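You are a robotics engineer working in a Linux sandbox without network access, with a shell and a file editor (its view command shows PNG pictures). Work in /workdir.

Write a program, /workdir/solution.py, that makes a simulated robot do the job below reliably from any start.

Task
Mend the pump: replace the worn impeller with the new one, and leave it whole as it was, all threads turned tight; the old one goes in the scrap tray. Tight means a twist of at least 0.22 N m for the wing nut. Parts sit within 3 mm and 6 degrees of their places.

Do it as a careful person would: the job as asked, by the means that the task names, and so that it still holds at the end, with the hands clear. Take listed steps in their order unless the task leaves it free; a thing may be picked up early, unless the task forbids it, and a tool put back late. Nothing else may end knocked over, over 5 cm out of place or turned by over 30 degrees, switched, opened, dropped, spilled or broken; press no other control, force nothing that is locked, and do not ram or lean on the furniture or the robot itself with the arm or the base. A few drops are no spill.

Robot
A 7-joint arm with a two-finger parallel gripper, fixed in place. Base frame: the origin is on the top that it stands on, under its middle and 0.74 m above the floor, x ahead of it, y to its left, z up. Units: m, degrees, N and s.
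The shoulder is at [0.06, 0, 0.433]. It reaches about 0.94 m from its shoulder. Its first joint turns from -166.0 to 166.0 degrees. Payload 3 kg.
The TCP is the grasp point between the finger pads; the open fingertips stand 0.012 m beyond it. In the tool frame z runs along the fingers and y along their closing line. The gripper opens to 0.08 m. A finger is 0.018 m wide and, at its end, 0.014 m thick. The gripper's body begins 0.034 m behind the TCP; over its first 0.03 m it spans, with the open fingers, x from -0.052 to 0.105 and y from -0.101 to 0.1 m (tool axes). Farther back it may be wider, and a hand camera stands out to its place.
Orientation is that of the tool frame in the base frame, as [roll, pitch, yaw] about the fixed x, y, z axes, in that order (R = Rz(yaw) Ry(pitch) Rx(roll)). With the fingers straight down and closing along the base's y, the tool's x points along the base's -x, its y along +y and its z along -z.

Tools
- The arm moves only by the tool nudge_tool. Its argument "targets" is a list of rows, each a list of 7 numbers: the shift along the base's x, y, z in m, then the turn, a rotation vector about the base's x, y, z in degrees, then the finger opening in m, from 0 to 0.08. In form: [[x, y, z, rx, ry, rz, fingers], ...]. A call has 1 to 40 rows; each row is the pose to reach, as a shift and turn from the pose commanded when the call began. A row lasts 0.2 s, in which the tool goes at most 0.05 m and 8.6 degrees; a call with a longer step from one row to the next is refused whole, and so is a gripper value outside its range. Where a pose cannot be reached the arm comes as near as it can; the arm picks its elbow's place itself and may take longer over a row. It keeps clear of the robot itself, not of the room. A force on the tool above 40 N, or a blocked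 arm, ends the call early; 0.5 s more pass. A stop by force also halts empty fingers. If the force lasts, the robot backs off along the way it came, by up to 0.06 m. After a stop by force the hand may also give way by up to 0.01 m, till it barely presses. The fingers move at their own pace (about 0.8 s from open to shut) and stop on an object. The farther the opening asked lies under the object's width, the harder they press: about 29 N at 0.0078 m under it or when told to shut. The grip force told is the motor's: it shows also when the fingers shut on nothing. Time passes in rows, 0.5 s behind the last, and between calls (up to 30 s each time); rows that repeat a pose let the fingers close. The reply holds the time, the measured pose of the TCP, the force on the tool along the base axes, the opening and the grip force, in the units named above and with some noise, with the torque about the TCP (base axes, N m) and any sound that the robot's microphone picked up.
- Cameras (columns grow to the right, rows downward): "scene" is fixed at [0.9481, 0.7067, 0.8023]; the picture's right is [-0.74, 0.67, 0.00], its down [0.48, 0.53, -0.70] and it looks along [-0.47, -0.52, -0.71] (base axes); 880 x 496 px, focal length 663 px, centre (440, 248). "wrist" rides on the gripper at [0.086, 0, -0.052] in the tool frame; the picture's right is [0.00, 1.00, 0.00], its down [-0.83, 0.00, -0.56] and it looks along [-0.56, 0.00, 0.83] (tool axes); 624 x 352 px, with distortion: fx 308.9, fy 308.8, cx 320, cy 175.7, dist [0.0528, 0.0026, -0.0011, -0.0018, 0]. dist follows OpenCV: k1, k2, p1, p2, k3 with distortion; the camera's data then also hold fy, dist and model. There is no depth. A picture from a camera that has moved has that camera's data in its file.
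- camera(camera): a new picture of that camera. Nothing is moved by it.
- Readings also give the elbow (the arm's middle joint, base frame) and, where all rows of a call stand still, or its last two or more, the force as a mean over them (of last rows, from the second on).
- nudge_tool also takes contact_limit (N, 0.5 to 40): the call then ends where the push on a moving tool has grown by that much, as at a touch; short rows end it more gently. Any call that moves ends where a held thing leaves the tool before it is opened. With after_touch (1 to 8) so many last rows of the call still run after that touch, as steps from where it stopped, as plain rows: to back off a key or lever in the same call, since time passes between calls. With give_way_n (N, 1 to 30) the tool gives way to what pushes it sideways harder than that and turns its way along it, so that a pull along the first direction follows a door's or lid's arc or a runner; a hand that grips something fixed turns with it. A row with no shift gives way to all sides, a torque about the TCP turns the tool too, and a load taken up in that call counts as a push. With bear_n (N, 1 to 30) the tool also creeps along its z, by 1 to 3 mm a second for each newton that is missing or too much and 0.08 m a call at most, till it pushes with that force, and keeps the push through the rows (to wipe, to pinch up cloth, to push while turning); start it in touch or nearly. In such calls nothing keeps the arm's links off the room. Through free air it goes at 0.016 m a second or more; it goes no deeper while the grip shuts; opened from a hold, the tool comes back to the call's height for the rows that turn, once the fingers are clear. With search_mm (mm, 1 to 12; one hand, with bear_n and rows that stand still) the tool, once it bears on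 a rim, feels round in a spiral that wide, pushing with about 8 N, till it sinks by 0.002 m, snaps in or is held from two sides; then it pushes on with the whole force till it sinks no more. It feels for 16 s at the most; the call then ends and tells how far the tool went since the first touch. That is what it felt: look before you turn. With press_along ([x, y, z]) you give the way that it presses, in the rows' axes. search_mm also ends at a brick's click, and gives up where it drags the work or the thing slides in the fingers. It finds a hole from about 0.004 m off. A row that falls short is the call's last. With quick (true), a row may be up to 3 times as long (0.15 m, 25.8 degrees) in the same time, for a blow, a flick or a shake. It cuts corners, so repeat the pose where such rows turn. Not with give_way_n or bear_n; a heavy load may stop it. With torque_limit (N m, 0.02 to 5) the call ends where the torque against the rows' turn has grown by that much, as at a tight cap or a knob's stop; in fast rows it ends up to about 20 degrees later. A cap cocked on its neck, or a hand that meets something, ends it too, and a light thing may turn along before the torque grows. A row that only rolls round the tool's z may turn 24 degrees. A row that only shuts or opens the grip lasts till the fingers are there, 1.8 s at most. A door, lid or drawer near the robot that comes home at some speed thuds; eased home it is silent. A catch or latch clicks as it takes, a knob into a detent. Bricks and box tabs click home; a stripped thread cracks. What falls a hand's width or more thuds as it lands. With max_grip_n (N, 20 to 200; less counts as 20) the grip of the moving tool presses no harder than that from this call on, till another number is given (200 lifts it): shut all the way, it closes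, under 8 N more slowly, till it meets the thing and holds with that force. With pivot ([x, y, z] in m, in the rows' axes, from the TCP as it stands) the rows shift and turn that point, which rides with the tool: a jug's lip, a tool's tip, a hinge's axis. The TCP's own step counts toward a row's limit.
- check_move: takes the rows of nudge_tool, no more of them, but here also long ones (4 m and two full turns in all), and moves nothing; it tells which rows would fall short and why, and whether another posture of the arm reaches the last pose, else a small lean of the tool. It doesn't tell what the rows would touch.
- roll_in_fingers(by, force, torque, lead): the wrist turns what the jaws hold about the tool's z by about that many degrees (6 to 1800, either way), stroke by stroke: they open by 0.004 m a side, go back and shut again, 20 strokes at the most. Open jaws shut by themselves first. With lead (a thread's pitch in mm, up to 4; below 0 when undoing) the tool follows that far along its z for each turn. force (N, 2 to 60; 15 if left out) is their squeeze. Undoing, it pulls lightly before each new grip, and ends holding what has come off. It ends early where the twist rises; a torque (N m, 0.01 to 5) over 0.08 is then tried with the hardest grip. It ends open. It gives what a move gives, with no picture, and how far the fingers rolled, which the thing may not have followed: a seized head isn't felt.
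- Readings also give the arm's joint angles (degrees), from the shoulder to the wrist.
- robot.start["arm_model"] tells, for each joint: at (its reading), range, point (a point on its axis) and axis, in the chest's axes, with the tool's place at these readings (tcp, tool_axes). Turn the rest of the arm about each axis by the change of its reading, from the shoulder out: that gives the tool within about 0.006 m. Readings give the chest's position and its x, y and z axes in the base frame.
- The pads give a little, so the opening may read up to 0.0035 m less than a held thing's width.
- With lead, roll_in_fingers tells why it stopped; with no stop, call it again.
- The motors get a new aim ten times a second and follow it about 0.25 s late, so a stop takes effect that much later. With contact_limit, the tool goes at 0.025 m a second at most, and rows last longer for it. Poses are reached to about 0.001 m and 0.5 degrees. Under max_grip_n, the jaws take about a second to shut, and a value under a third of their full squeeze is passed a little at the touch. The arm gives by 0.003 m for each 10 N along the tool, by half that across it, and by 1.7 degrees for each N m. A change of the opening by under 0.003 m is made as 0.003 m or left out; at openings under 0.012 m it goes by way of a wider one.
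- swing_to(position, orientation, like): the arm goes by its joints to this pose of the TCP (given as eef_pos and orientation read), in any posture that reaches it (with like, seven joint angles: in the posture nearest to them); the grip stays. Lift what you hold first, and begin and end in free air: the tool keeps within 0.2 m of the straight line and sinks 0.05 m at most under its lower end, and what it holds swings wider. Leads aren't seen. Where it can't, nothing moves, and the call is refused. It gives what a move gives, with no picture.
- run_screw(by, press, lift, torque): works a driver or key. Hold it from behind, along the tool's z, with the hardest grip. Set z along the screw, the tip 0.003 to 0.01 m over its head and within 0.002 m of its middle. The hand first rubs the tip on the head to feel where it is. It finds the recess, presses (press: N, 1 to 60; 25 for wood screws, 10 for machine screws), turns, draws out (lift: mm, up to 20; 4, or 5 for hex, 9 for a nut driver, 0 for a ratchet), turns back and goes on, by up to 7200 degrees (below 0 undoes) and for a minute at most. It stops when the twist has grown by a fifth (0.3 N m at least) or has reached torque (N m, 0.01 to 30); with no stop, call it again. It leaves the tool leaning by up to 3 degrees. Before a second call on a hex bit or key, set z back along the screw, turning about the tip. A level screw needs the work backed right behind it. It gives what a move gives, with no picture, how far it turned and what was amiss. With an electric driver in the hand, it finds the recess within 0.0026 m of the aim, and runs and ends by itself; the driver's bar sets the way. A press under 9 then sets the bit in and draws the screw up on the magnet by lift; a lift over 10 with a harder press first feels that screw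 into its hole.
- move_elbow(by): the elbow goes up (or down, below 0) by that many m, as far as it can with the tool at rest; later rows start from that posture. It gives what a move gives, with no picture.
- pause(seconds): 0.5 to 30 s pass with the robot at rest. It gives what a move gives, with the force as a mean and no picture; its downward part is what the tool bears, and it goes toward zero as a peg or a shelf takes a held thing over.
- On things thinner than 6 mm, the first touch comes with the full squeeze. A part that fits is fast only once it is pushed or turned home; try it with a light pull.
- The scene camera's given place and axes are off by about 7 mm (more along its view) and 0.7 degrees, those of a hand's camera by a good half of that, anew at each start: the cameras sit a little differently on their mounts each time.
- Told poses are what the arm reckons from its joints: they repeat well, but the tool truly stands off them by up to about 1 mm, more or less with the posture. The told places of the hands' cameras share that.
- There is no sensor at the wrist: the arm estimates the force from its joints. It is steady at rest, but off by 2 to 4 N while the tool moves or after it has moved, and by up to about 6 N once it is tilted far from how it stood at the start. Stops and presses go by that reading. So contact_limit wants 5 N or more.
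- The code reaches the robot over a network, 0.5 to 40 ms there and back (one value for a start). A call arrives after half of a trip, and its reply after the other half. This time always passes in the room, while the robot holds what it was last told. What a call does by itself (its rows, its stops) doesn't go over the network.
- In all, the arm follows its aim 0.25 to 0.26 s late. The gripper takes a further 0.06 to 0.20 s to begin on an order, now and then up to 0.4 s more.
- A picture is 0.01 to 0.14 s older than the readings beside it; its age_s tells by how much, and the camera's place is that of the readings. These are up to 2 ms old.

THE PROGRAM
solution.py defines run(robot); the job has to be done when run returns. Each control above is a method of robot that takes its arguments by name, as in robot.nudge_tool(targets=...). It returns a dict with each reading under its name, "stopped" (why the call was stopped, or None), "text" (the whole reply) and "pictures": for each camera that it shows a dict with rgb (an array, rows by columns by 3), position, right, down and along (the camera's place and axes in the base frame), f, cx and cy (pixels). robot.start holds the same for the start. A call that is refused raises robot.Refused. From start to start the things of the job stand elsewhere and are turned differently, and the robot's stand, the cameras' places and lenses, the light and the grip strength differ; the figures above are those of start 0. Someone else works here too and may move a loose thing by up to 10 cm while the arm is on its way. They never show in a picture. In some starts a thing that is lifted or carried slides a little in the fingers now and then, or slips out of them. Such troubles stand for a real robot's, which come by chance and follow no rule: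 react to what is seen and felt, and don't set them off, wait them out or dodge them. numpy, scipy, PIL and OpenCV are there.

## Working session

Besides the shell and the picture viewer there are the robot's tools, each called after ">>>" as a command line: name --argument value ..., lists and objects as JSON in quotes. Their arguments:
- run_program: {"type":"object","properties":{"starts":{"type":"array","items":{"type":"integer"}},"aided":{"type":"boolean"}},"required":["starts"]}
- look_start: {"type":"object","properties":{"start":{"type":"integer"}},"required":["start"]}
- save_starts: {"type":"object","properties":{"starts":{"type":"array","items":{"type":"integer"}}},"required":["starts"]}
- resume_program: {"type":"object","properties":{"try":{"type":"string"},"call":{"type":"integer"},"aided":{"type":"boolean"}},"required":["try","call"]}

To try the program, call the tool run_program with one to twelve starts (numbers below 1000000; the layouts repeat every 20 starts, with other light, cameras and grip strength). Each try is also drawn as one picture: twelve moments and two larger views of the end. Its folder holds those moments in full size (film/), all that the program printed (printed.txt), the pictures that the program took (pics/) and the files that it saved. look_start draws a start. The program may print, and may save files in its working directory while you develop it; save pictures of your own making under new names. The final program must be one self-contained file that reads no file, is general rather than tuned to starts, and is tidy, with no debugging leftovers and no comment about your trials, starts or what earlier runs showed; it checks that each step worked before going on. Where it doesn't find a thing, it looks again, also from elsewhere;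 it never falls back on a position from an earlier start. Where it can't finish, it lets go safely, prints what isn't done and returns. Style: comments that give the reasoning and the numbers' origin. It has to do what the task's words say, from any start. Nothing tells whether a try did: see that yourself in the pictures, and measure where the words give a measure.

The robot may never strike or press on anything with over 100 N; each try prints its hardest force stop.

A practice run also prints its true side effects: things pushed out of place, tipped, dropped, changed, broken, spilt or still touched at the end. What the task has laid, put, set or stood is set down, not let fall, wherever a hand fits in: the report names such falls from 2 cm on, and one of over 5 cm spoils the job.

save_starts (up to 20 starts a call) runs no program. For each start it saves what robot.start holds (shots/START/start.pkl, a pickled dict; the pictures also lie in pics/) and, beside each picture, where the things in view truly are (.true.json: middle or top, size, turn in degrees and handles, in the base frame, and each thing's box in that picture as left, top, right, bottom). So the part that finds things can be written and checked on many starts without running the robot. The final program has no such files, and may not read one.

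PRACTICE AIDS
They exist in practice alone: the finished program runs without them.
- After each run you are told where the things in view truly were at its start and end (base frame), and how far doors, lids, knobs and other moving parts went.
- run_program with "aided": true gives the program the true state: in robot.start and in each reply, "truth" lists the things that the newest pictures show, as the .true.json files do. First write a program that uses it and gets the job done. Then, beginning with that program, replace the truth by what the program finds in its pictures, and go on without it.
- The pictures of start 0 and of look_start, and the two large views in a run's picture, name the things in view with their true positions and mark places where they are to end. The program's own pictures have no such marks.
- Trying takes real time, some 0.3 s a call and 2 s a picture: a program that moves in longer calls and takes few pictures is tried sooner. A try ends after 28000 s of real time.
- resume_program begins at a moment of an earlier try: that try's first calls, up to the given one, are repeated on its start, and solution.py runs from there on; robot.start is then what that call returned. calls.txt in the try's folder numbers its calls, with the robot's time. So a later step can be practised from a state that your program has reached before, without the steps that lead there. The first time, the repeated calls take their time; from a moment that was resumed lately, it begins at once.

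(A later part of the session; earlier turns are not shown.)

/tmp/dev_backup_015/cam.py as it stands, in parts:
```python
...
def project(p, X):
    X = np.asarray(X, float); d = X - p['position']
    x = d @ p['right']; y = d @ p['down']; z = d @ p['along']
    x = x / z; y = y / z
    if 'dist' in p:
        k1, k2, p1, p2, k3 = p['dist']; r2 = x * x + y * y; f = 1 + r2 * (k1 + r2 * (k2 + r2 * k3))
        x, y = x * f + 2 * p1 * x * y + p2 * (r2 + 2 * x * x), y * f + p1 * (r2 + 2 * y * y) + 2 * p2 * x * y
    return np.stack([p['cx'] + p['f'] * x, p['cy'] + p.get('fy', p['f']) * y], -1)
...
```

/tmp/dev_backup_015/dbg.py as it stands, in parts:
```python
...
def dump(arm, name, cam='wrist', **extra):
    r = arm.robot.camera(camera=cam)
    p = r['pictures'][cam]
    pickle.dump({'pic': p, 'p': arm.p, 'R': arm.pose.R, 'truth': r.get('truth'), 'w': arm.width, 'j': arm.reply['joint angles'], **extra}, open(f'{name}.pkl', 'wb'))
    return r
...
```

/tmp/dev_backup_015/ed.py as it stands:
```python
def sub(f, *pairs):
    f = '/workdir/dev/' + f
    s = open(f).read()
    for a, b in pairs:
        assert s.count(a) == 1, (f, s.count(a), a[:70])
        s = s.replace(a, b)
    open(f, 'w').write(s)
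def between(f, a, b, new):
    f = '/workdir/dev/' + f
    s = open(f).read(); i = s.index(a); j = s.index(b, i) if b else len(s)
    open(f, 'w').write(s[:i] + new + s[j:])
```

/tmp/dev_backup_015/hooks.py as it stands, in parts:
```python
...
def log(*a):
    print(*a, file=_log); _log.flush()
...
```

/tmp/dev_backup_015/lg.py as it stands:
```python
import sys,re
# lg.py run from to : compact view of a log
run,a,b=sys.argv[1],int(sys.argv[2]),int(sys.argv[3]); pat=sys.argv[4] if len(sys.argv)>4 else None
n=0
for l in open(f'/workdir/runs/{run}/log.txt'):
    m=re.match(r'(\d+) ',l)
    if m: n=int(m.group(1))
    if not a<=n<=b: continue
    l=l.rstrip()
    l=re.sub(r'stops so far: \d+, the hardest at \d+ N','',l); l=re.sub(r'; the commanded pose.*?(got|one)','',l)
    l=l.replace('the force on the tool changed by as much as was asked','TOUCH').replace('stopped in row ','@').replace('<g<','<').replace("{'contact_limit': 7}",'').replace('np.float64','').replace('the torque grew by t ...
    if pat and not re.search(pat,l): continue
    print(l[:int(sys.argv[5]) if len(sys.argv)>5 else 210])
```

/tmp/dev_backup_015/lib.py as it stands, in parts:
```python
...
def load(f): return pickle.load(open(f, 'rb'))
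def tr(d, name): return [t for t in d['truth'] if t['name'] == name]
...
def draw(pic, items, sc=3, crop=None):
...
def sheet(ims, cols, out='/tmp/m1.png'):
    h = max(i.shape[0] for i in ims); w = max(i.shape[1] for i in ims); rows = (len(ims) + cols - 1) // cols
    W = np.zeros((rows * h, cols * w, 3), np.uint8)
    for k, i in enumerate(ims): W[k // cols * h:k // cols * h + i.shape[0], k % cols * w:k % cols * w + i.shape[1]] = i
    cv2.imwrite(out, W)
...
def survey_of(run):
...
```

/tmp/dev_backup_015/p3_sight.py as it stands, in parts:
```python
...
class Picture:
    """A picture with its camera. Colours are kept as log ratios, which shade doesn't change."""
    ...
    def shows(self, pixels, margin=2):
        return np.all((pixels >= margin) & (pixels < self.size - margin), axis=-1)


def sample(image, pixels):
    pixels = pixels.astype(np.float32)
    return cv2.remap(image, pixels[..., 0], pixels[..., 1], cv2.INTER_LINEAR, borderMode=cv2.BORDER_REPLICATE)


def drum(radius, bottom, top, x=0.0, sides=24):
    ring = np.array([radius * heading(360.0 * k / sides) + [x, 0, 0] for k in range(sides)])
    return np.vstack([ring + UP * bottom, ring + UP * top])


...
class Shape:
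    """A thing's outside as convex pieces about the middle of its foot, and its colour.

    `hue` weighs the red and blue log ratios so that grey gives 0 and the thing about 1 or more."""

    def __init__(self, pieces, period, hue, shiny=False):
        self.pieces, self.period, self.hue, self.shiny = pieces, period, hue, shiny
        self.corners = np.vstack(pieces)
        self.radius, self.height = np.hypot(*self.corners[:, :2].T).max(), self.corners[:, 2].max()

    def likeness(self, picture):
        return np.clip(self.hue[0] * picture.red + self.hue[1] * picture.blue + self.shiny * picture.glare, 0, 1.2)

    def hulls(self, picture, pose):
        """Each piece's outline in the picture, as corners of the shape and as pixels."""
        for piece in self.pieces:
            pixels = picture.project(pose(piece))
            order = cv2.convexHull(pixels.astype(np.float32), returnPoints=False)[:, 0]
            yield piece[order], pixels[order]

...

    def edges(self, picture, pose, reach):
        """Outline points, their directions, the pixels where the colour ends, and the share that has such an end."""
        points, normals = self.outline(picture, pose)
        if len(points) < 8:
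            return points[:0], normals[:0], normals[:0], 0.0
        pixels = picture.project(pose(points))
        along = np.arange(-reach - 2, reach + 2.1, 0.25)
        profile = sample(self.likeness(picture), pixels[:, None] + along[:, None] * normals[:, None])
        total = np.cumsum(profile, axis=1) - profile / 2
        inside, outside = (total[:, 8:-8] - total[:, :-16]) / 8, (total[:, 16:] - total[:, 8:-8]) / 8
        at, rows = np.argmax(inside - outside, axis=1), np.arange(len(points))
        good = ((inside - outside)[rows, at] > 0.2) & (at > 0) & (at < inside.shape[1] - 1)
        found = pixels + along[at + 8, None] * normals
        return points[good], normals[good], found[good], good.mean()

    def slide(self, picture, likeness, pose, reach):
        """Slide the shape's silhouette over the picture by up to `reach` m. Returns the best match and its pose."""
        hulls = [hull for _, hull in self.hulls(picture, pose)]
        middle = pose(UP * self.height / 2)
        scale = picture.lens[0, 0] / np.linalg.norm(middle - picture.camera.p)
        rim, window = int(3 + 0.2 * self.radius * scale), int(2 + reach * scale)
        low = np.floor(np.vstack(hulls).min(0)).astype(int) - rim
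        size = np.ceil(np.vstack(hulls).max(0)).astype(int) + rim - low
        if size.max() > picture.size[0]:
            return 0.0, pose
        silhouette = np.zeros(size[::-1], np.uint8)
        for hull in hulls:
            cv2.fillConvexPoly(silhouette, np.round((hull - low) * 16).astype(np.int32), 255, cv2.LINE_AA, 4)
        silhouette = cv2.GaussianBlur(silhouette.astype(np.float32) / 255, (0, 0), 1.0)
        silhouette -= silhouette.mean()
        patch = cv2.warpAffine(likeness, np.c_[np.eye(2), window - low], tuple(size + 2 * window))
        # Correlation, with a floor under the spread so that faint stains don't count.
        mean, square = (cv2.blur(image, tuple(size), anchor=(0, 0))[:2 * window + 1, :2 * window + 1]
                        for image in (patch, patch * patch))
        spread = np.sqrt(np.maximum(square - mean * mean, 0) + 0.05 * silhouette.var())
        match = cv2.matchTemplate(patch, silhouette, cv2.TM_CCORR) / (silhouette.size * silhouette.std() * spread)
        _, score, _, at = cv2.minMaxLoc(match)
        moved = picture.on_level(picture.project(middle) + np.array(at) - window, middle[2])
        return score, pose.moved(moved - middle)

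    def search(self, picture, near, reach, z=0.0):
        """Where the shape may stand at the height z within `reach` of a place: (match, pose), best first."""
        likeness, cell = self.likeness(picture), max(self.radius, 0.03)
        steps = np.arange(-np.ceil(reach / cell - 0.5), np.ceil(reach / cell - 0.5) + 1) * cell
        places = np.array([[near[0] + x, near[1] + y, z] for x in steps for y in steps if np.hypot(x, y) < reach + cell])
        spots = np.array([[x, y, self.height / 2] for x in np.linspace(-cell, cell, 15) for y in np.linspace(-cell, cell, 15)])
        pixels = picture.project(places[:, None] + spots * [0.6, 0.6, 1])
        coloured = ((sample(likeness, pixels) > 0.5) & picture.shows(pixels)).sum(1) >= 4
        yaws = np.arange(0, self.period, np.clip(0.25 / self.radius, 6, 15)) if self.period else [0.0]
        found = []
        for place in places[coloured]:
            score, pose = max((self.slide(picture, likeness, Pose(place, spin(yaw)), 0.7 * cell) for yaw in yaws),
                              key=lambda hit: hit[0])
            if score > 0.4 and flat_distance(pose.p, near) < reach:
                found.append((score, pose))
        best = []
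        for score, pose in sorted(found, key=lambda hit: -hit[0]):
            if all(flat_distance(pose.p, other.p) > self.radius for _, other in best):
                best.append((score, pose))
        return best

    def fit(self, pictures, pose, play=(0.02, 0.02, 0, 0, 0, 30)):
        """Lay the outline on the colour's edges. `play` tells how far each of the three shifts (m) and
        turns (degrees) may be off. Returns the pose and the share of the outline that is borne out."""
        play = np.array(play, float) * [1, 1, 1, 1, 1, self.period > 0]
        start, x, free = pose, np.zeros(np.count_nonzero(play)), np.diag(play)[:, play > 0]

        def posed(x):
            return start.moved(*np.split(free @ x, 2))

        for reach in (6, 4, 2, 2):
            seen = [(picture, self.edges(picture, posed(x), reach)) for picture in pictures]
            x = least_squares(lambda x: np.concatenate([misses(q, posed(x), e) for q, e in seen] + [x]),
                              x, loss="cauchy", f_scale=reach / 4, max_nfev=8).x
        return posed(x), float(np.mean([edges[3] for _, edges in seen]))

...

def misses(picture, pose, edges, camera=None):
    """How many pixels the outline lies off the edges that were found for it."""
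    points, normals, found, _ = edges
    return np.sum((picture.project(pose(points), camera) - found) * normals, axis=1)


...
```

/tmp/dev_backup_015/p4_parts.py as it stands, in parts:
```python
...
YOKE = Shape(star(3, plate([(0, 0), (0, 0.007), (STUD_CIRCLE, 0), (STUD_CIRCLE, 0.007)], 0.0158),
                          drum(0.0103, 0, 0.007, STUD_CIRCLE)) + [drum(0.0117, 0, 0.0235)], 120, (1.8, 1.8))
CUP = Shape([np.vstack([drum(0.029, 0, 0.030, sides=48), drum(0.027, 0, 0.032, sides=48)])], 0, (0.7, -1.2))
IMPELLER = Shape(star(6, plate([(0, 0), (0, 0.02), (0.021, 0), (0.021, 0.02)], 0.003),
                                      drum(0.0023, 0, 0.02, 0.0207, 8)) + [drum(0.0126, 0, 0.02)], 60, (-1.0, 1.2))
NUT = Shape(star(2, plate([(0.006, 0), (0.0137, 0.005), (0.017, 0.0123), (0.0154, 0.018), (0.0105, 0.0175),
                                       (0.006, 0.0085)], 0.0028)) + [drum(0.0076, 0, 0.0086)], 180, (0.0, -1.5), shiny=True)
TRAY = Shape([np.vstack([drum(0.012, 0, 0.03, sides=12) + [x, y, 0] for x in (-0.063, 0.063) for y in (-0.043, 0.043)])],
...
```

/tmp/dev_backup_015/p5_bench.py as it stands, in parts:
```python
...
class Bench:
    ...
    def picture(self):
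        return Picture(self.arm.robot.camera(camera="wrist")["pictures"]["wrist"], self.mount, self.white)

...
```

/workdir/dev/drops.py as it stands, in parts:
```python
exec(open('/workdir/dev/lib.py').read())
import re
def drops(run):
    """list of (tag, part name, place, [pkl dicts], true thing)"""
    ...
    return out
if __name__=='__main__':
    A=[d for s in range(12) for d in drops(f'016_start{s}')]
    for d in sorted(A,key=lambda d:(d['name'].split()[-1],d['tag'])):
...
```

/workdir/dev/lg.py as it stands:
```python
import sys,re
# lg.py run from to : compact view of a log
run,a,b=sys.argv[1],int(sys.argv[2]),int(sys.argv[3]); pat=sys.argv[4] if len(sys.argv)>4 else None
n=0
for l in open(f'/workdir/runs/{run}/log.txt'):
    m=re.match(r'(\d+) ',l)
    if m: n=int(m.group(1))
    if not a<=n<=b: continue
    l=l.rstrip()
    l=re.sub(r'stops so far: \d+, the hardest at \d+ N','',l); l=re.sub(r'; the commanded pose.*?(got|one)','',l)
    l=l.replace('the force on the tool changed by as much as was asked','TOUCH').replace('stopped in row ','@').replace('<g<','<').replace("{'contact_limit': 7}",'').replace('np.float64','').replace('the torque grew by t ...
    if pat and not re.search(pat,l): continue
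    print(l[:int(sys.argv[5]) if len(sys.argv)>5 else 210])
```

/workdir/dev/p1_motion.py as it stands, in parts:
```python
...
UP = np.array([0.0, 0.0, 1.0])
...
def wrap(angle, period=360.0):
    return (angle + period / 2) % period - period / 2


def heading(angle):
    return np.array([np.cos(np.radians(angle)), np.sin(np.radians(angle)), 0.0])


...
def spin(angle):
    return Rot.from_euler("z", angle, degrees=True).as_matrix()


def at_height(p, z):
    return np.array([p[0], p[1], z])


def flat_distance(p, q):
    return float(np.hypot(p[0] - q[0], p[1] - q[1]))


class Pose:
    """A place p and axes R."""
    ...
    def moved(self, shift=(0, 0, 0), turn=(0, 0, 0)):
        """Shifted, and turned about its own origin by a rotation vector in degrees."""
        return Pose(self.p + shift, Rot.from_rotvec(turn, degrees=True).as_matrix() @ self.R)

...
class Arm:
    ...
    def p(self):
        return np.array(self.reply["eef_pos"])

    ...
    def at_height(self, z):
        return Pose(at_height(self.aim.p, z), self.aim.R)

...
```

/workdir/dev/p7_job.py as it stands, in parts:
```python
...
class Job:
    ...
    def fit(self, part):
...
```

>>> resume_program --try "016_start0" --call 233 --aided true

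```text
start 0: the program ran to its end; ended at 370 s after 27 calls; force stops 0; side effects: pump nut is still touched; picture: runs/018_start0/film.png
truly, at the start (base frame, m): new impeller middle [0.493, 0.064, 0.01], turned -174.0 degrees; impeller cup middle [0.48, 0.17, 0.076], turned 180.0 degrees; clamp yoke middle [0.48, 0.156, 0.105], turned 180.0 degrees; wing nut middle [0.48, 0.114, 0.109], turned 180.0 degrees; wing nut middle [0.529, 0.198, 0.109], turned 180.0 degrees; wing nut middle [0.432, 0.198, 0.109], turned 180.0 degrees; pump scrap top [0.81, 0.15, 0.004], turned 180.0 degrees
truly, at the end (base frame, m): new impeller middle [0.493, 0.064, 0.01], turned -174.0 degrees; impeller cup middle [0.48, 0.17, 0.076], turned 180.0 degrees; clamp yoke middle [0.48, 0.156, 0.105], turned 180.0 degrees; wing nut middle [0.48, 0.114, 0.109], turned 180.0 degrees; wing nut middle [0.574, 0.204, 0.025], turned 38.0 degrees; wing nut middle [0.432, 0.198, 0.121], turned 81.0 degrees; pump scrap top [0.81, 0.15, 0.004], turned 180.0 degrees; pump leaflet middle [0.409, -0.127, 0.133], turned -167.0 degrees; scrap tray middle [0.81, 0.15, 0.015], turned 180.0 degrees
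```

```bash
cd /workdir/dev; python lg.py 018_start0 0 240 '' 160 | sed 's/new impeller.*t122//'
```

```text
1 348s  [431.8, 197.8, 122.6] y-16.4 l-0 F [2, -2, -1] T 0.11 w14.2 j [149, -7, 8, 50]
2 349s  [431.7, 197.8, 124.0] y-16.5 l-0 F [2, -2, -1] T 0.15 w14.2 j [149, -7, 8, 50]
3 350s  [431.6, 197.7, 125.8] y-16.5 l-0 F [2, -2, -2] T -0.08 w14.2 j [149, -7, 8, 50]
4 350s  [431.3, 197.7, 128.1] y-16.5 l-0 F [2, -1, -2] T 0.01 w14.2 j [150, -7, 9, 50]
5 PIC wrist  new impeller(493, 64, 10) y-174.0 t0 impeller cup(480, 170, 76) y180.0 t0 clamp yoke(480, 156, 105) y180.0 t0 wing nut(480, 114, 109) y180.0 t0 win
6 352s  [431.6, 197.6, 120.6] y-16.5 l-0 F [0, -1, 1] T -0.02 w14.2 j [149, -7, 8, 50]
7 352s roll [431.6, 197.5, 120.5] y-31.6 l0 F [0, -1, 0] T 0.12 w14.2 j [149, -1, 8, 60]
8 353s roll [431.6, 197.4, 120.5] y-46.5 l0 F [1, -2, -2] T 0.06 w14.2 j [149, 3, 8, 71]
9 354s roll [431.5, 197.4, 120.5] y-61.4 l0 F [0, -2, -1] T 0.12 w14.2 j [149, 9, 8, 82]
10 355s roll [431.5, 197.4, 120.4] y-76.6 l0 F [0, -1, 0] T 0.08 w14.2 j [149, 12, 8, 95]
11 PIC wrist  wing nut(432, 198, 115) y-99.0 t0
12 356s roll [431.5, 197.4, 120.5] y-61.3 l0 F [0, -1, -1] T 0.19 w14.2 j [149, 7, 8, 83]
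13 357s roll [431.6, 197.4, 120.5] y-46.6 l0 F [2, -3, -1] T 0.17 w14.2 j [149, 2, 8, 72]
14 358s roll [431.6, 197.5, 120.5] y-31.6 l0 F [2, -1, -1] T 0.01 w14.2 j [149, -3, 8, 61]
15 359s roll [431.7, 197.5, 120.6] y-16.7 l0 F [1, -2, 0] T 0.16 w14.2 j [149, -8, 8, 50]
16 360s roll [431.4, 197.8, 120.6] y-1.8 l0 F [1, -1, -1] T 0.08 w14.2 j [149, -13, 8, 39]
17 361s roll [431.3, 197.8, 120.6] y13.4 l0 F [1, -2, -1] T 0.03 w14.2 j [149, -18, 9, 28]
18 362s roll [431.2, 197.7, 120.6] y28.2 l0 F [1, 0, 0] T 0.18 w14.2 j [148, -23, 9, 17]
19 363s roll [431.4, 198.1, 120.6] y43.3 l-0 F [0, 0, -1] T 0.0 w14.2 j [148, -27, 10, 5]
20 364s roll [431.4, 198.0, 120.6] y58.3 l0 F [2, -2, -1] T 0.06 w14.2 j [147, -31, 11, -6]
21 365s roll [431.3, 198.2, 120.6] y73.4 l0 F [0, -2, -2] T 0.09 w14.2 j [147, -36, 12, -18]
22 366s roll [431.2, 198.2, 120.6] y88.4 l0 F [0, -1, 0] T 0.1 w14.2 j [147, -40, 12, -30]
23 367s roll [431.7, 197.7, 120.6] y103.2 l0 F [1, -1, -1] T 0.08 w14.2 j [146, -43, 13, -42]
24 368s  [431.4, 197.8, 122.0] y103.7 l0 F [1, -2, -2] T 0.13 w14.2 j [146, -43, 14, -43]
25 369s  [431.4, 197.6, 123.6] y103.7 l0 F [1, -1, -2] T 0.11 w14.2 j [146, -43, 14, -43]
26 370s  [431.3, 197.7, 126.1] y103.6 l0 F [1, 0, -3] T 0.02 w14.2 j [147, -42, 14, -44]
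27 PIC wrist  wing nut(432, 198, 121) y81.0 t0
```

```bash
cd /workdir/dev; cat > /tmp/t1.py <<'E'
exec(open('/workdir/dev/drops.py').read().split("if __name__")[0])
A=[d for s in range(12) for d in drops(f'016_start{s}')]
pickle.dump(A,open('/tmp/drops.pkl','wb'))
ims=[]
for d in A:
    t=d['true']
    if t is None or d['tag']!='path' or 'nut' not in d['name'] or abs(t['centre'][2]-0.115)<0.001: continue
    for x in d['ds'][:2]:
        pic=Picture(x['pic']); uv=pic.project(np.array(t['centre']))
        im=cv2.getRectSubPix(np.ascontiguousarray(pic.rgb[...,::-1]),(80,80),tuple(map(float,uv))); im=cv2.resize(im,None,fx=2,fy=2,interpolation=cv2.INTER_CUBIC)
        cv2.putText(im,'%s t%d'%(d['run'][9:],t['tilt']),(2,12),0,0.45,(0,255,0)); ims.append(im)
sheet(ims,8)
E
python /tmp/t1.py
```

```text
(no output)
```

View /tmp/m1.png

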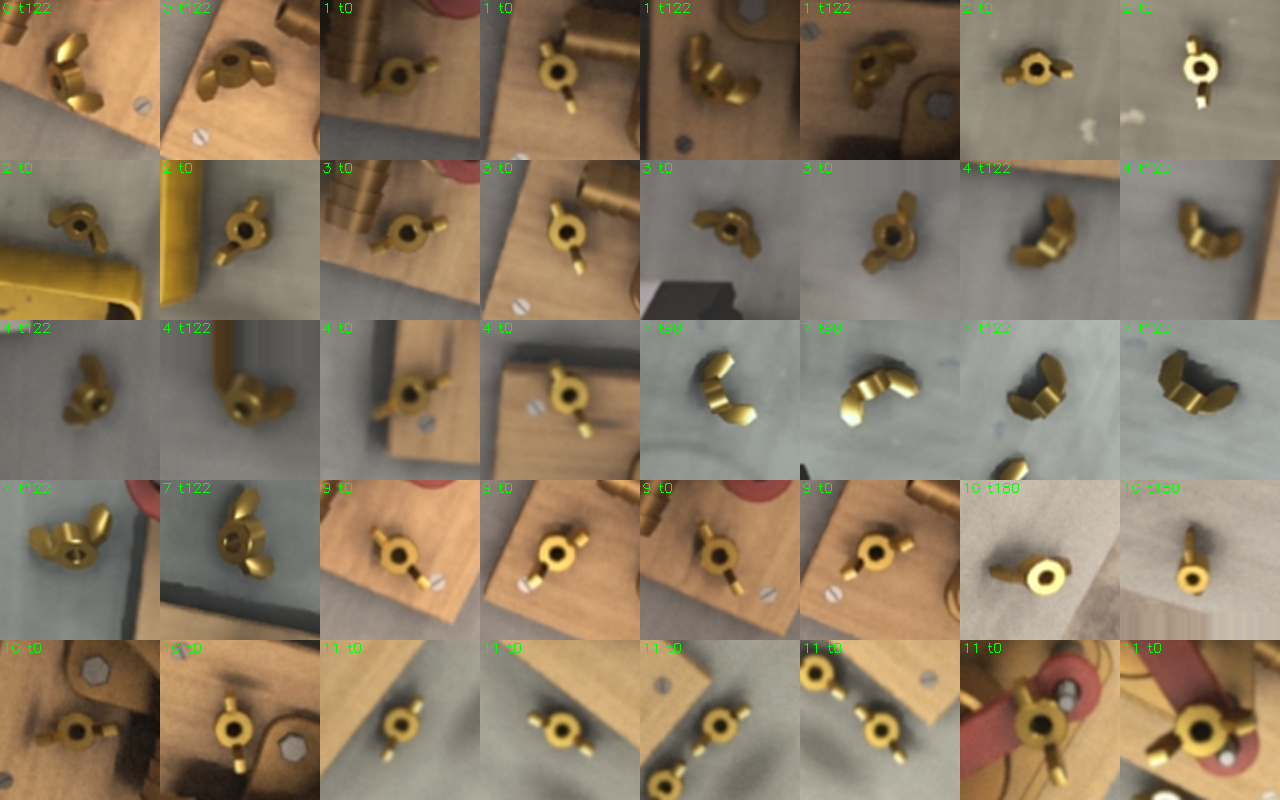

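```bash
cd /workdir/dev; cat > /tmp/t1.py <<'E'
exec(open('/workdir/dev/lib.py').read())
A=load('/tmp/drops.pkl')
ims=[]
for d in A:
    t=d['true']
    if 'nut' in d['name'] or (d['tag']=='seat' and 'imp' not in d['name']): continue
    x=d['ds'][0]; pic=Picture(x['pic'])
    if t is None and d['tag']=='path': im=cv2.resize(np.ascontiguousarray(pic.rgb[...,::-1]),(200,113))
    else:
        uv=pic.project(np.array(t['centre']) if t else d['P']([0,0,0.08]))
        im=cv2.getRectSubPix(np.ascontiguousarray(pic.rgb[...,::-1]),(200,200),tuple(map(float,uv)))
    cv2.putText(im,'%s %s t%s'%(d['run'][9:],d['name'][-4:],t and t['tilt']),(2,12),0,0.45,(0,255,0)); ims.append((d['name'],im))
sheet([i for _,i in sorted(ims,key=lambda x:x[0])],6)
E
python /tmp/t1.py
```

```text
(no output)
```

View /tmp/m1.png

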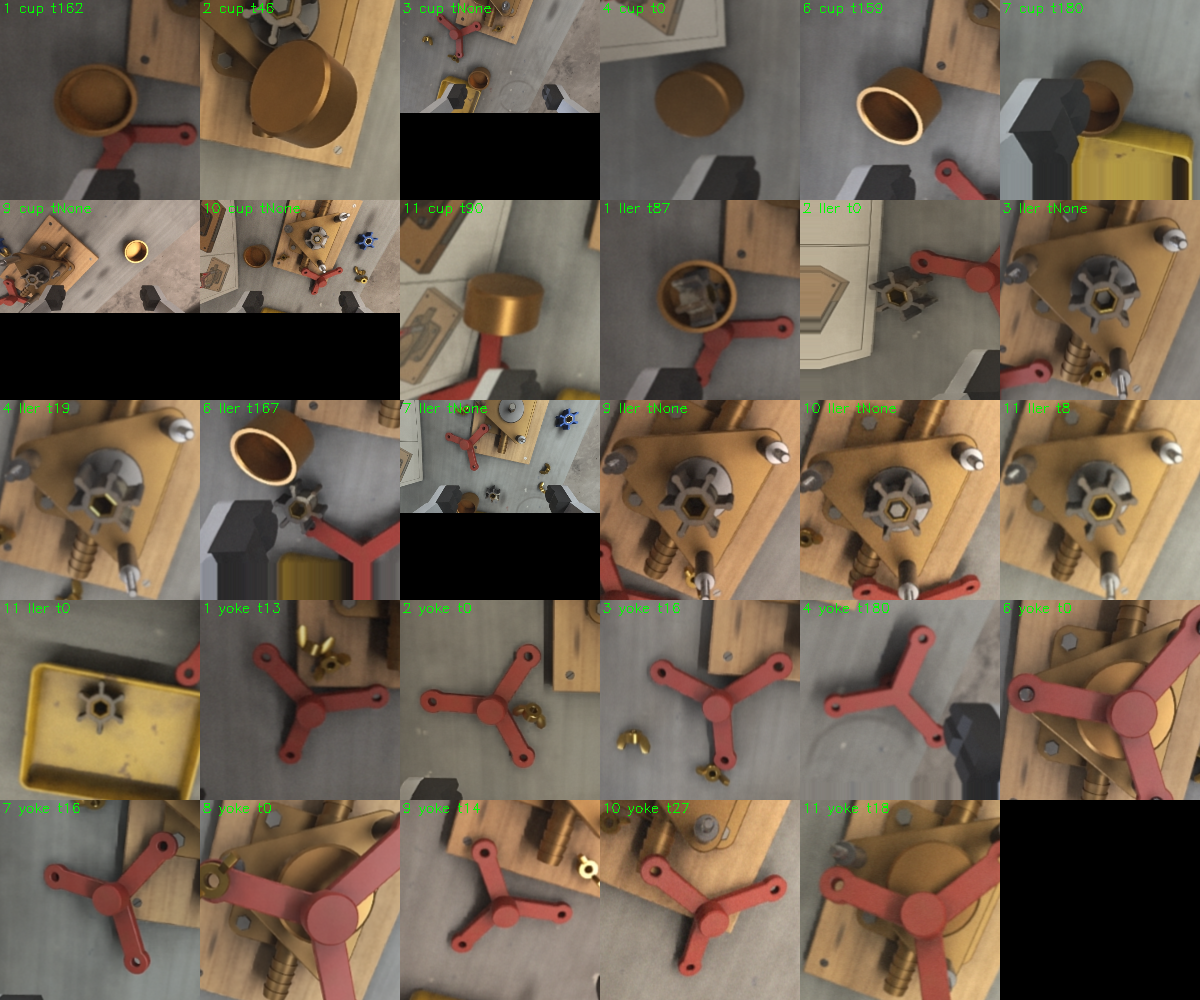

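```bash
cd /workdir/dev; cat > /tmp/t1.py <<'E'
exec(open('/workdir/dev/lib.py').read())
A=load('/tmp/drops.pkl')
cal={}
for r in sorted({d['run'] for d in A}):
    m,w,P,q,pics,ds,share=survey_of(r); cal[r]=(m.p,m.R,w,q.p,q.R)
pickle.dump(cal,open('/tmp/cal016.pkl','wb'))
def col(pic,p):
    uv=pic.project(np.array(p,float)); 
    if not pic.shows(uv,5): return None
    u,v=np.round(uv).astype(int); return np.round([np.median(pic.red[v-2:v+3,u-2:u+3]),np.median(pic.blue[v-2:v+3,u-2:u+3]),np.median(pic.logs[v-2:v+3,u-2:u+3,1])],2)
seen=set()
for d in A:
    t=d['true']
    if t is None or d['tag']!='path' or 'nut' not in d['name'] or t['tilt']!=0 or d['run'] in seen: continue
    seen.add(d['run']); mp,mR,w,_,_=cal[d['run']]; pic=Picture(d['ds'][0]['pic'],Pose(mp,mR),w)
    pose=Pose(np.array(t['centre'])-UP*0.009,spin(t['yaw'])); M=np.zeros(pic.red.shape,np.uint8)
    for _,h in NUT.hulls(pic,pose): cv2.fillConvexPoly(M,np.round(h).astype(np.int32),1)
    M=cv2.erode(M,np.ones((3,3)))>0
    print(d['run'],'nut',np.percentile(pic.red[M],[20,50,80]).round(2),np.percentile(pic.blue[M],[20,50,80]).round(2),'board',col(pic,d['P']([0.08,-0.05,0.018])),col(pic,d['P']([0.05,0.06,0.018])),'cup',col(pic,d['P']([0,0.022,0.092])),'flange',col(pic,d['P']([0.0,0.036,0.06])))
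E
python /tmp/t1.py
```

```text
016_start1 nut [0.19 0.21 0.26] [-0.6  -0.57 -0.5 ] board [ 0.2  -0.26  4.57] [ 0.19 -0.25  4.79] cup None flange [ 0.24 -0.38  4.61]
016_start2 nut [0.14 0.16 0.2 ] [-0.64 -0.53 -0.46] board [ 0.19 -0.26  4.93] [ 0.16 -0.25  5.06] cup None flange [ 0.22 -0.4   4.86]
016_start3 nut [0.2  0.21 0.26] [-0.61 -0.57 -0.52] board [ 0.2  -0.26  4.86] [ 0.17 -0.25  4.97] cup [ 0.31 -0.46  4.73] flange [ 0.23 -0.4   4.83]
016_start4 nut [0.19 0.2  0.23] [-0.58 -0.55 -0.49] board [ 0.18 -0.25  4.98] [ 0.18 -0.18  4.54] cup None flange None
016_start5 nut [0.2  0.21 0.25] [-0.59 -0.53 -0.4 ] board [ 0.21 -0.26  4.75] [ 0.18 -0.25  5.02] cup None flange [ 0.25 -0.38  4.61]
016_start6 nut [0.2  0.25 0.45] [-0.61 -0.56 -0.42] board [ 0.2  -0.25  4.92] [ 0.17 -0.25  5.11] cup [ 0.31 -0.43  4.54] flange [ 0.24 -0.38  4.74]
016_start9 nut [0.17 0.19 0.25] [-0.63 -0.57 -0.54] board [ 0.2  -0.26  4.96] [ 0.18 -0.25  5.16] cup [ 0.3  -0.45  4.91] flange [ 0.23 -0.38  5.03]
016_start10 nut [0.2  0.22 0.25] [-0.6  -0.55 -0.49] board [ 0.18 -0.25  4.84] [ 0.44 -0.    4.65] cup [ 0.05 -0.31  5.37] flange [ 0.06 -0.33  5.36]
016_start11 nut [0.14 0.16 0.19] [-0.61 -0.56 -0.47] board [ 0.52 -0.14  4.39] [ 0.16 -0.26  5.08] cup [ 0.34 -0.39  4.21] flange [ 0.26 -0.39  4.5 ]
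```

```bash
cd /workdir/dev; cat > /tmp/t1.py <<'E'
exec(open('/workdir/dev/lib.py').read())
from multiprocessing import Pool
hues=[(0,-1.5),(-1,-1.9),(-2,-2.3),(-3,-2.7)]
def one(r):
    try: m,w,P,q,pics,ds,share=survey_of(r)
    except Exception as e: return []
    out=[]
    for f in sorted(glob.glob(f'/workdir/runs/{r}/c*.pkl')):
        d=load(f)
        if 'watch' not in d['where'] and 'park' not in d['where']: continue
        pic=Picture(d['pic'],m,w)
        for t in tr(d,'wing nut'):
            if abs(t['centre'][2]-0.009)>0.0005 or t['tilt']>1: continue
            pose=Pose(at_height(t['centre'],0),spin(t['yaw']))
            uv=pic.project(pose(NUT.corners))
            if not pic.shows(uv,8).all() or (uv[:,1].max()>235): continue
            row=[]
            for h in hues:
                S=Shape(NUT.pieces,180,h,True); s,p=S.slide(pic,S.likeness(pic),pose,0.004); p,sh=S.fit([pic],p)
                row.append([s,sh,flat_distance(p.p,pose.p)*1000,abs(wrap(p.yaw-pose.yaw,180))])
            out.append(row)
    return out
runs=[os.path.basename(r) for r in glob.glob('/workdir/runs/01[45]_*')]
with Pool(4) as p: R=np.array(sum(p.map(one,runs),[]))
print(R.shape)
for k,h in enumerate(hues): print(h,'score',np.percentile(R[:,k,0],[1,5,50]).round(2),'share',np.percentile(R[:,k,1],[1,5,50]).round(2),'err',np.percentile(R[:,k,2],[50,90,99]).round(2),'yaw',np.percentile(R[:,k,3],[50,90,99]).round(1))
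E
nproc; time python /tmp/t1.py
```

```text
2
(253, 4, 4)
(0, -1.5) score [0.25 0.46 0.9 ] share [0.16 0.58 0.94] err [0.91 2.01 5.48] yaw [0.7 2.9 7.6]
(-1, -1.9) score [0.21 0.48 0.9 ] share [0.13 0.47 0.93] err [0.93 2.12 9.47] yaw [0.8 3.1 9.9]
(-2, -2.3) score [0.17 0.5  0.89] share [0.13 0.52 0.91] err [0.97 2.15 7.36] yaw [ 0.9  3.6 13.2]
(-3, -2.7) score [0.14 0.5  0.88] share [0.08 0.51 0.9 ] err [1.02 2.26 7.18] yaw [ 0.8  3.8 12.2]
real	0m23.411s
user	0m44.837s
sys	0m0.891s
```

```bash
cd /workdir/dev; python - <<'E'
exec(open('ed.py').read())
sub('p3_sight.py',
('''    `hue` weighs the red and blue log ratios so that grey gives 0 and the thing about 1 or more."""

    def __init__(self, pieces, period, hue, shiny=False):
        self.pieces, self.period, self.hue, self.shiny = pieces, period, hue, shiny
''','''    `hue` weighs the red and blue log ratios so that grey gives 0 and the thing about 1 or more; a grey thing
    has none. `tilts` are the turns about its x axis at which it comes to rest when it is dropped."""

    def __init__(self, pieces, period, hue, tilts=(0,), shiny=False):
        self.pieces, self.period, self.hue, self.tilts, self.shiny = pieces, period, hue, tilts, shiny
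'''),
('''    def likeness(self, picture):
''','''    def middle(self, pose):
        return pose(UP * self.height / 2)

    def resting(self, place, yaw, tilt):
        """The pose with its middle over a place and its lowest corner at that place's height."""
        pose = Pose(np.zeros(3), spin(yaw) @ Rot.from_euler("x", tilt, degrees=True).as_matrix())
        return pose.moved(place - at_height(self.middle(pose), pose(self.corners)[:, 2].min()))

    def likeness(self, picture):
        if self.hue is None:   # it differs from the ground about it, and has no colour
            ground = np.log(cv2.medianBlur(picture.rgb, 121).astype(np.float32) + 4)
            differs = cv2.morphologyEx(np.linalg.norm(picture.logs - ground, axis=-1), cv2.MORPH_CLOSE, np.ones((7, 7)))
            return np.clip(differs / 0.4, 0, 1) * np.clip(2 - np.hypot(picture.red, picture.blue) / 0.15, 0, 1)
'''),
('''        middle = pose(UP * self.height / 2)
''','''        middle = self.middle(pose)
'''),
('''    def search(self, picture, near, reach, z=0.0):
        """Where the shape may stand at the height z within `reach` of a place: (match, pose), best first."""''',
'''    def search(self, picture, near, reach, z=0.0, tilt=0):
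        """Where the shape may rest at the height z within `reach` of a place: (match, pose), best first."""'''),
('''        yaws = np.arange(0, self.period, np.clip(0.25 / self.radius, 6, 15)) if self.period else [0.0]
''','''        period = 360 if tilt % 180 else self.period
        yaws = np.arange(0, period, np.clip(0.25 / self.radius, 6, 15)) if period else [0.0]
'''),
('''            score, pose = max((self.slide(picture, likeness, Pose(place, spin(yaw)), 0.7 * cell) for yaw in yaws),''',
'''            score, pose = max((self.slide(picture, likeness, self.resting(place, yaw, tilt), 0.7 * cell) for yaw in yaws),'''),
('''        play = np.array(play, float) * [1, 1, 1, 1, 1, self.period > 0]
''','''        play = np.array(play, float) * [1, 1, 1, 1, 1, self.period > 0 or pose.tilt > 10]
'''))
sub('p4_parts.py',
("120, (1.8, 1.8))","120, (1.8, 1.8), (0, 180))"),
("0, (0.7, -1.2))","0, (0.7, -1.2), (0, 90))"),
("60, (-1.0, 1.2))","60, (-1.0, 1.2), (0, 90))\nWORN_IMPELLER = Shape(IMPELLER.pieces, 60, None, (0, 90))"),
("180, (0.0, -1.5), shiny=True)","180, (-2.0, -2.3), (0, 90, 122, 180), shiny=True)"))
E
cat > /tmp/t1.py <<'E'
exec(open('/workdir/dev/lib.py').read())
import time,sys
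A=load('/tmp/drops.pkl'); cal=load('/tmp/cal016.pkl'); ims=[]
for d in A:
    if 'imp' not in d['name']: continue
    mp,mR,w,qp,qR=cal[d['run']]; pic=Picture(d['ds'][0]['pic'],Pose(mp,mR),w)
    t=time.time(); L=WORN_IMPELLER.likeness(pic); 
    a=np.hstack([pic.rgb[...,::-1],cv2.cvtColor((L*255).astype(np.uint8),cv2.COLOR_GRAY2BGR)]); ims.append(cv2.resize(a,None,fx=0.5,fy=0.5,interpolation=cv2.INTER_AREA))
print(time.time()-t)
sheet(ims,2)
E
python /tmp/t1.py
```

```text
0.018251419067382812
```

View /tmp/m1.png

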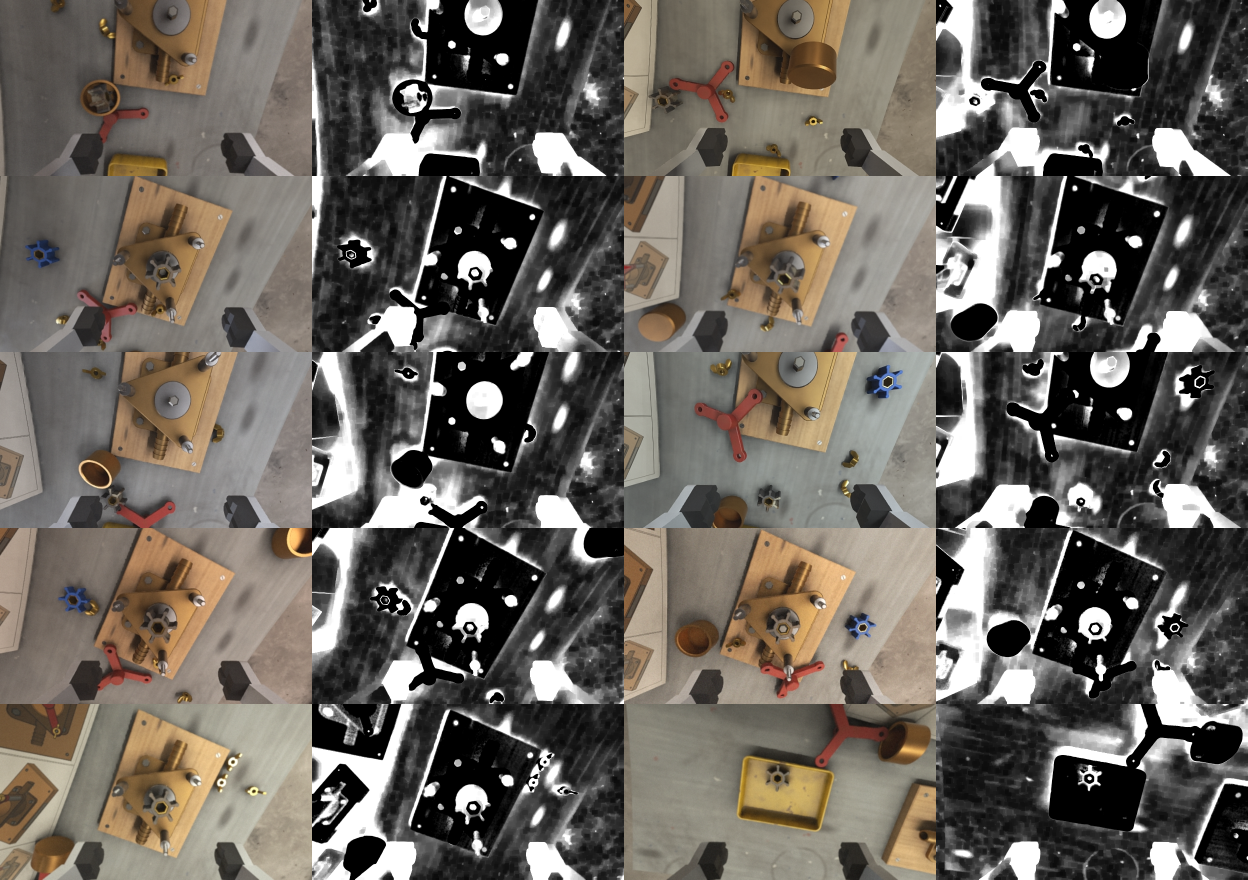

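```bash
cd /workdir/dev; python - <<'E'
exec(open('ed.py').read())
between('p3_sight.py',"        if self.hue is None:   # it differs","        return np.clip(self.hue[0]","")
sub('p3_sight.py',
('''gives 0 and the thing about 1 or more; a grey thing
    has none. `tilts`''','''gives 0 and the thing about 1 or more.
    `tilts`'''),
('''        profile = sample(self.likeness(picture), pixels[:, None] + along[:, None] * normals[:, None])
        total = np.cumsum(profile, axis=1) - profile / 2
        inside, outside = (total[:, 8:-8] - total[:, :-16]) / 8, (total[:, 16:] - total[:, 8:-8]) / 8
        at, rows = np.argmax(inside - outside, axis=1), np.arange(len(points))
        good = ((inside - outside)[rows, at] > 0.2) & (at > 0) & (at < inside.shape[1] - 1)
''','''        steps = self.steps(sample(self.likeness(picture), pixels[:, None] + along[:, None] * normals[:, None]))
        at = np.argmax(steps, axis=1)
        good = (steps.max(1) > 0.2) & (at > 0) & (at < steps.shape[1] - 1)
'''),
('''    def edges(self, picture, pose, reach):''','''    def steps(self, profiles):
        """How much the likeness drops along these rows, from the 8 samples before each to the 8 behind it."""
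        total = np.cumsum(profiles, axis=1) - profiles / 2
        return (2 * total[:, 8:-8] - total[:, :-16] - total[:, 16:]) / 8

    def template(self, silhouette):
        return silhouette

    def edges(self, picture, pose, reach):'''),
('''        silhouette = cv2.GaussianBlur(silhouette.astype(np.float32) / 255, (0, 0), 1.0)
''','''        silhouette = self.template(cv2.GaussianBlur(silhouette.astype(np.float32) / 255, (0, 0), 1.0))
'''),
('''def misses(picture''','''class GreyShape(Shape):
    """A thing of the bench's own colour. It is known by the edges of its top face."""

    def __init__(self, shape):
        face = [np.c_[piece[:, :2], np.maximum(piece[:, 2], shape.height - 0.0005)] for piece in shape.pieces]
        super().__init__(face + [drum(0.001, 0, shape.height, sides=3)], shape.period, None)

    def likeness(self, picture):
        return np.minimum(slope(picture.logs[..., 1]) / 0.12, 1.2)

    def steps(self, profiles):
        return 0.5 * profiles[:, 8:-8]

    def template(self, silhouette):
        return 3 * slope(silhouette)


def slope(image):
    return np.hypot(cv2.Sobel(image, -1, 1, 0), cv2.Sobel(image, -1, 0, 1)) / 8


def misses(picture'''))
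sub('p4_parts.py',("Shape(IMPELLER.pieces, 60, None, (0, 90))","GreyShape(IMPELLER)"))
E
cat > /tmp/t1.py <<'E'
exec(open('/workdir/dev/lib.py').read())
import time,sys
A=load('/tmp/drops.pkl'); cal=load('/tmp/cal016.pkl'); ims=[]
S=WORN_IMPELLER
for d in A:
    if 'imp' not in d['name']: continue
    mp,mR,w,qp,qR=cal[d['run']]; pics=[Picture(x['pic'],Pose(mp,mR),w) for x in d['ds']]
    t=time.time(); hits=[]
    for z,near,reach in ((0,d['place'],0.22),(0.018,d['P'].p,0.12),(0.066,d['P'].p,0.02),(0.081,d['P'].p,0.02)):
        for pic in pics:
            for s,p in S.search(pic,near,reach,z)[:3]:
                sc=[S.slide(q,S.likeness(q),p,0.003)[0] for q in pics]; hits.append((np.mean(sc),p,np.round(sc,2)))
    hits.sort(key=lambda h:-h[0]); print(d['run'],d['tag'],d['true'] and (d['true']['centre'],d['true']['tilt']),'%.1fs'%(time.time()-t))
    u=[]
    for h in hits:
        if all(np.linalg.norm(h[1].p-k[1].p)>0.01 for k in u): u.append(h)
    for h in u[:3]: print('    ',h[2],h[1].p.round(3))
    if hits:
        p,sh=S.fit(pics,hits[0][1],(0.01,0.01,0.01,15,15,15)); print('    fit',p.p.round(3),round(p.tilt),round(sh,2))
        ims+= [draw(q,[(S,p)],2,200) for q in pics[:2]]
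sheet(ims,6)
E
python /tmp/t1.py
```

```text
016_start1 path ([0.611, -0.021, 0.036], 87) 4.6s
     [0.08 0.41 0.  ] [0.781 0.095 0.   ]
    fit [ 0.782  0.094 -0.003] 10 0.13
016_start2 path ([0.637, -0.134, 0.01], 0) 5.0s
016_start3 seat None 3.2s
     [0.38 0.43] [0.428 0.122 0.066]
     [0.44 0.  ] [ 0.484 -0.077  0.   ]
    fit [0.425 0.116 0.064] 18 0.65
016_start4 seat ([0.483, 0.118, 0.091], 19) 3.1s
     [0.16 0.44] [0.485 0.116 0.081]
    fit [0.48  0.117 0.078] 17 0.71
016_start6 path ([0.47, 0.483, 0.015], 167) 5.1s
     [0.   0.45 0.15] [0.339 0.238 0.   ]
    fit [ 0.338  0.237 -0.003] 1 0.41
016_start7 path None 5.0s
     [0.19 0.39 0.15] [0.215 0.464 0.018]
     [0.32 0.4  0.02] [0.182 0.475 0.   ]
    fit [0.213 0.464 0.017] 1 0.36
016_start9 seat None 3.5s
     [0.32 0.48] [0.222 0.46  0.081]
     [0.38 0.4 ] [0.218 0.46  0.066]
    fit [0.22  0.46  0.081] 7 0.87
016_start10 seat None 3.5s
     [0.37 0.44] [0.481 0.171 0.066]
     [0.36 0.4 ] [0.449 0.303 0.   ]
    fit [0.482 0.17  0.066] 3 0.92
016_start11 seat ([0.479, 0.17, 0.091], 8) 3.3s
     [0.42 0.36] [0.479 0.169 0.066]
    fit [0.476 0.167 0.067] 12 0.56
016_start11 path ([0.829, 0.124, 0.014], 0) 1.4s
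     [0.42 0.35] [0.793 0.196 0.   ]
     [0.41 0.3 ] [0.843 0.197 0.   ]
     [0.42 0.27] [0.868 0.197 0.   ]
    fit [ 0.793  0.212 -0.005] 41 0.4
```

```bash
cd /workdir/dev; cat > /tmp/t1.py <<'E'
exec(open('/workdir/dev/lib.py').read())
import time,sys
A=load('/tmp/drops.pkl'); cal=load('/tmp/cal016.pkl'); ims=[]
S=WORN_IMPELLER
def field(img,sat):
    gx,gy=cv2.Sobel(img,-1,1,0)/8,cv2.Sobel(img,-1,0,1)/8
    m=gx*gx+gy*gy+sat*sat
    return np.dstack([(gx*gx-gy*gy)/m,2*gx*gy/m]).astype(np.float32)
def vote(pics,F,places,yaw,tilt=0):
    tot=0
    for pic,f in zip(pics,F):
        pose=Pose(places.mean(0),spin(yaw))
        tot=tot
    return tot
# top-face outline in the part's axes
pts=[];tan=[]
for k in range(6):
    R=spin(60*k)
    for r in np.arange(0.0135,0.0195,0.001):
        for s in(-1,1): pts.append(R@[r,s*0.0015,0.02]); tan.append(R@[1,0,0])
    for a in np.arange(-100,101,40): pts.append(R@(np.array([0.0207,0,0.02])+0.0023*heading(a))); tan.append(R@heading(a+90))
    for a in np.arange(12,49,6): pts.append(R@(0.0126*heading(a)+UP*0.02)); tan.append(R@heading(a+90))
    for a in np.arange(0,60,12): pts.append(R@(0.0058*heading(a)+UP*0.02)); tan.append(R@heading(a+90))
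pts,tan=np.array(pts),np.array(tan)
def score(pic,f,places,yaw):
    P=pts@spin(yaw).T; T=tan@spin(yaw).T
    c=pic.project(places+UP*0.02); 
    J=np.stack([(pic.project(places+UP*0.02+0.005*e)-pic.project(places+UP*0.02-0.005*e))/0.01 for e in np.eye(3)[:2]],-1)
    uv=c[:,None]+np.einsum('nij,kj->nki',J,P[:,:2]); d=np.einsum('nij,kj->nki',J,T[:,:2]); m=(d*d).sum(-1)
    v=sample(f,uv); s=-(v[...,0]*(d[...,0]**2-d[...,1]**2)+v[...,1]*2*d[...,0]*d[...,1])/m
    return (s*pic.shows(uv)).mean(1)
for d in A:
    if 'imp' not in d['name']: continue
    mp,mR,w,qp,qR=cal[d['run']]; pics=[Picture(x['pic'],Pose(mp,mR),w) for x in d['ds']]
    F=[cv2.GaussianBlur(field(q.logs[...,1],0.03),(0,0),0.7) for q in pics]
    t=time.time(); hits=[]
    cen=np.array(d['true']['centre']) if d['true'] else d['place']
    for z,near,reach in ((0,cen+[0.02,0.02,0],0.08),(0.004,cen+[0.02,0.02,0],0.08),(0.066,d['P'].p,0.01),(0.074,d['P'].p,0.01),(0.081,d['P'].p,0.01)):
        g=np.arange(-reach,reach,0.0012); places=np.array([[near[0]+x,near[1]+y,z] for x in g for y in g])
        for yaw in range(0,60,5):
            sc=np.array([score(q,f,places,yaw) for q,f in zip(pics,F)]); m=sc.mean(0)
            for k in np.argsort(-m)[:60]: hits.append((m[k],Pose(places[k],spin(yaw)),sc[:,k].round(2)))
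    hits.sort(key=lambda h:-h[0]); print(d['run'],d['tag'],d['true'] and (d['true']['centre'],d['true']['tilt']),'%.1fs'%(time.time()-t))
    u=[]
    for h in hits:
        if all(np.linalg.norm(h[1].p-k[1].p)>0.01 for k in u): u.append(h)
    for h in u[:3]: print('    ',h[2],h[1].p.round(3),round(h[1].yaw))
E
python /tmp/t1.py
```

```text
016_start1 path ([0.611, -0.021, 0.036], 87) 46.0s
     [0.2  0.16 0.13] [ 0.579 -0.02   0.   ] 50
     [0.22 0.12 0.11] [ 0.594 -0.014  0.004] 50
     [0.22 0.13 0.08] [ 0.588 -0.003  0.   ] 25
016_start2 path ([0.637, -0.134, 0.01], 0) 45.4s
     [0.57 0.   0.55] [ 0.637 -0.133  0.   ] 15
     [0.03 0.18 0.25] [ 0.613 -0.039  0.   ] 55
     [0.12 0.11 0.17] [ 0.59  -0.046  0.   ] 55
016_start3 seat None 31.4s
     [0.61 0.62] [0.43  0.12  0.074] 0
     [0.18 0.2 ] [0.523 0.108 0.   ] 35
     [0.17 0.2 ] [0.449 0.132 0.004] 5
016_start4 seat ([0.483, 0.118, 0.091], 19) 31.7s
     [0.33 0.59] [0.486 0.116 0.081] 0
     [0.02 0.5 ] [0.483 0.12  0.066] 0
     [0.21 0.18] [0.495 0.129 0.004] 0
016_start6 path ([0.47, 0.483, 0.015], 167) 48.1s
     [0.54 0.58 0.35] [0.47  0.482 0.004] 10
     [0.25 0.19 0.08] [0.457 0.494 0.   ] 50
     [0.17 0.16 0.16] [0.471 0.464 0.   ] 55
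016_start7 path None 46.7s
     [0.61 0.63 0.14] [0.443 0.549 0.   ] 50
     [0.19 0.18 0.18] [0.432 0.447 0.004] 45
     [0.19 0.21 0.09] [0.425 0.545 0.   ] 30
016_start9 seat None 29.9s
     [0.54 0.7 ] [0.222 0.46  0.081] 45
     [0.16 0.49] [0.22  0.46  0.066] 45
     [0.17 0.18] [0.209 0.486 0.004] 25
016_start10 seat None 30.5s
     [0.62 0.67] [0.481 0.17  0.066] 0
     [-0.01  0.46] [0.482 0.166 0.081] 0
     [0.2 0.2] [0.546 0.268 0.   ] 45
016_start11 seat ([0.479, 0.17, 0.091], 8) 30.5s
     [0.53 0.64] [0.477 0.171 0.081] 0
     [-0.04  0.67] [0.475 0.176 0.066] 0
     [0.22 0.16] [0.423 0.259 0.   ] 20
016_start11 path ([0.829, 0.124, 0.014], 0) 30.1s
     [0.58 0.57] [0.828 0.125 0.   ] 35
     [0.28 0.19] [0.822 0.107 0.004] 30
     [0.23 0.18] [0.84 0.11 0.  ] 40
```

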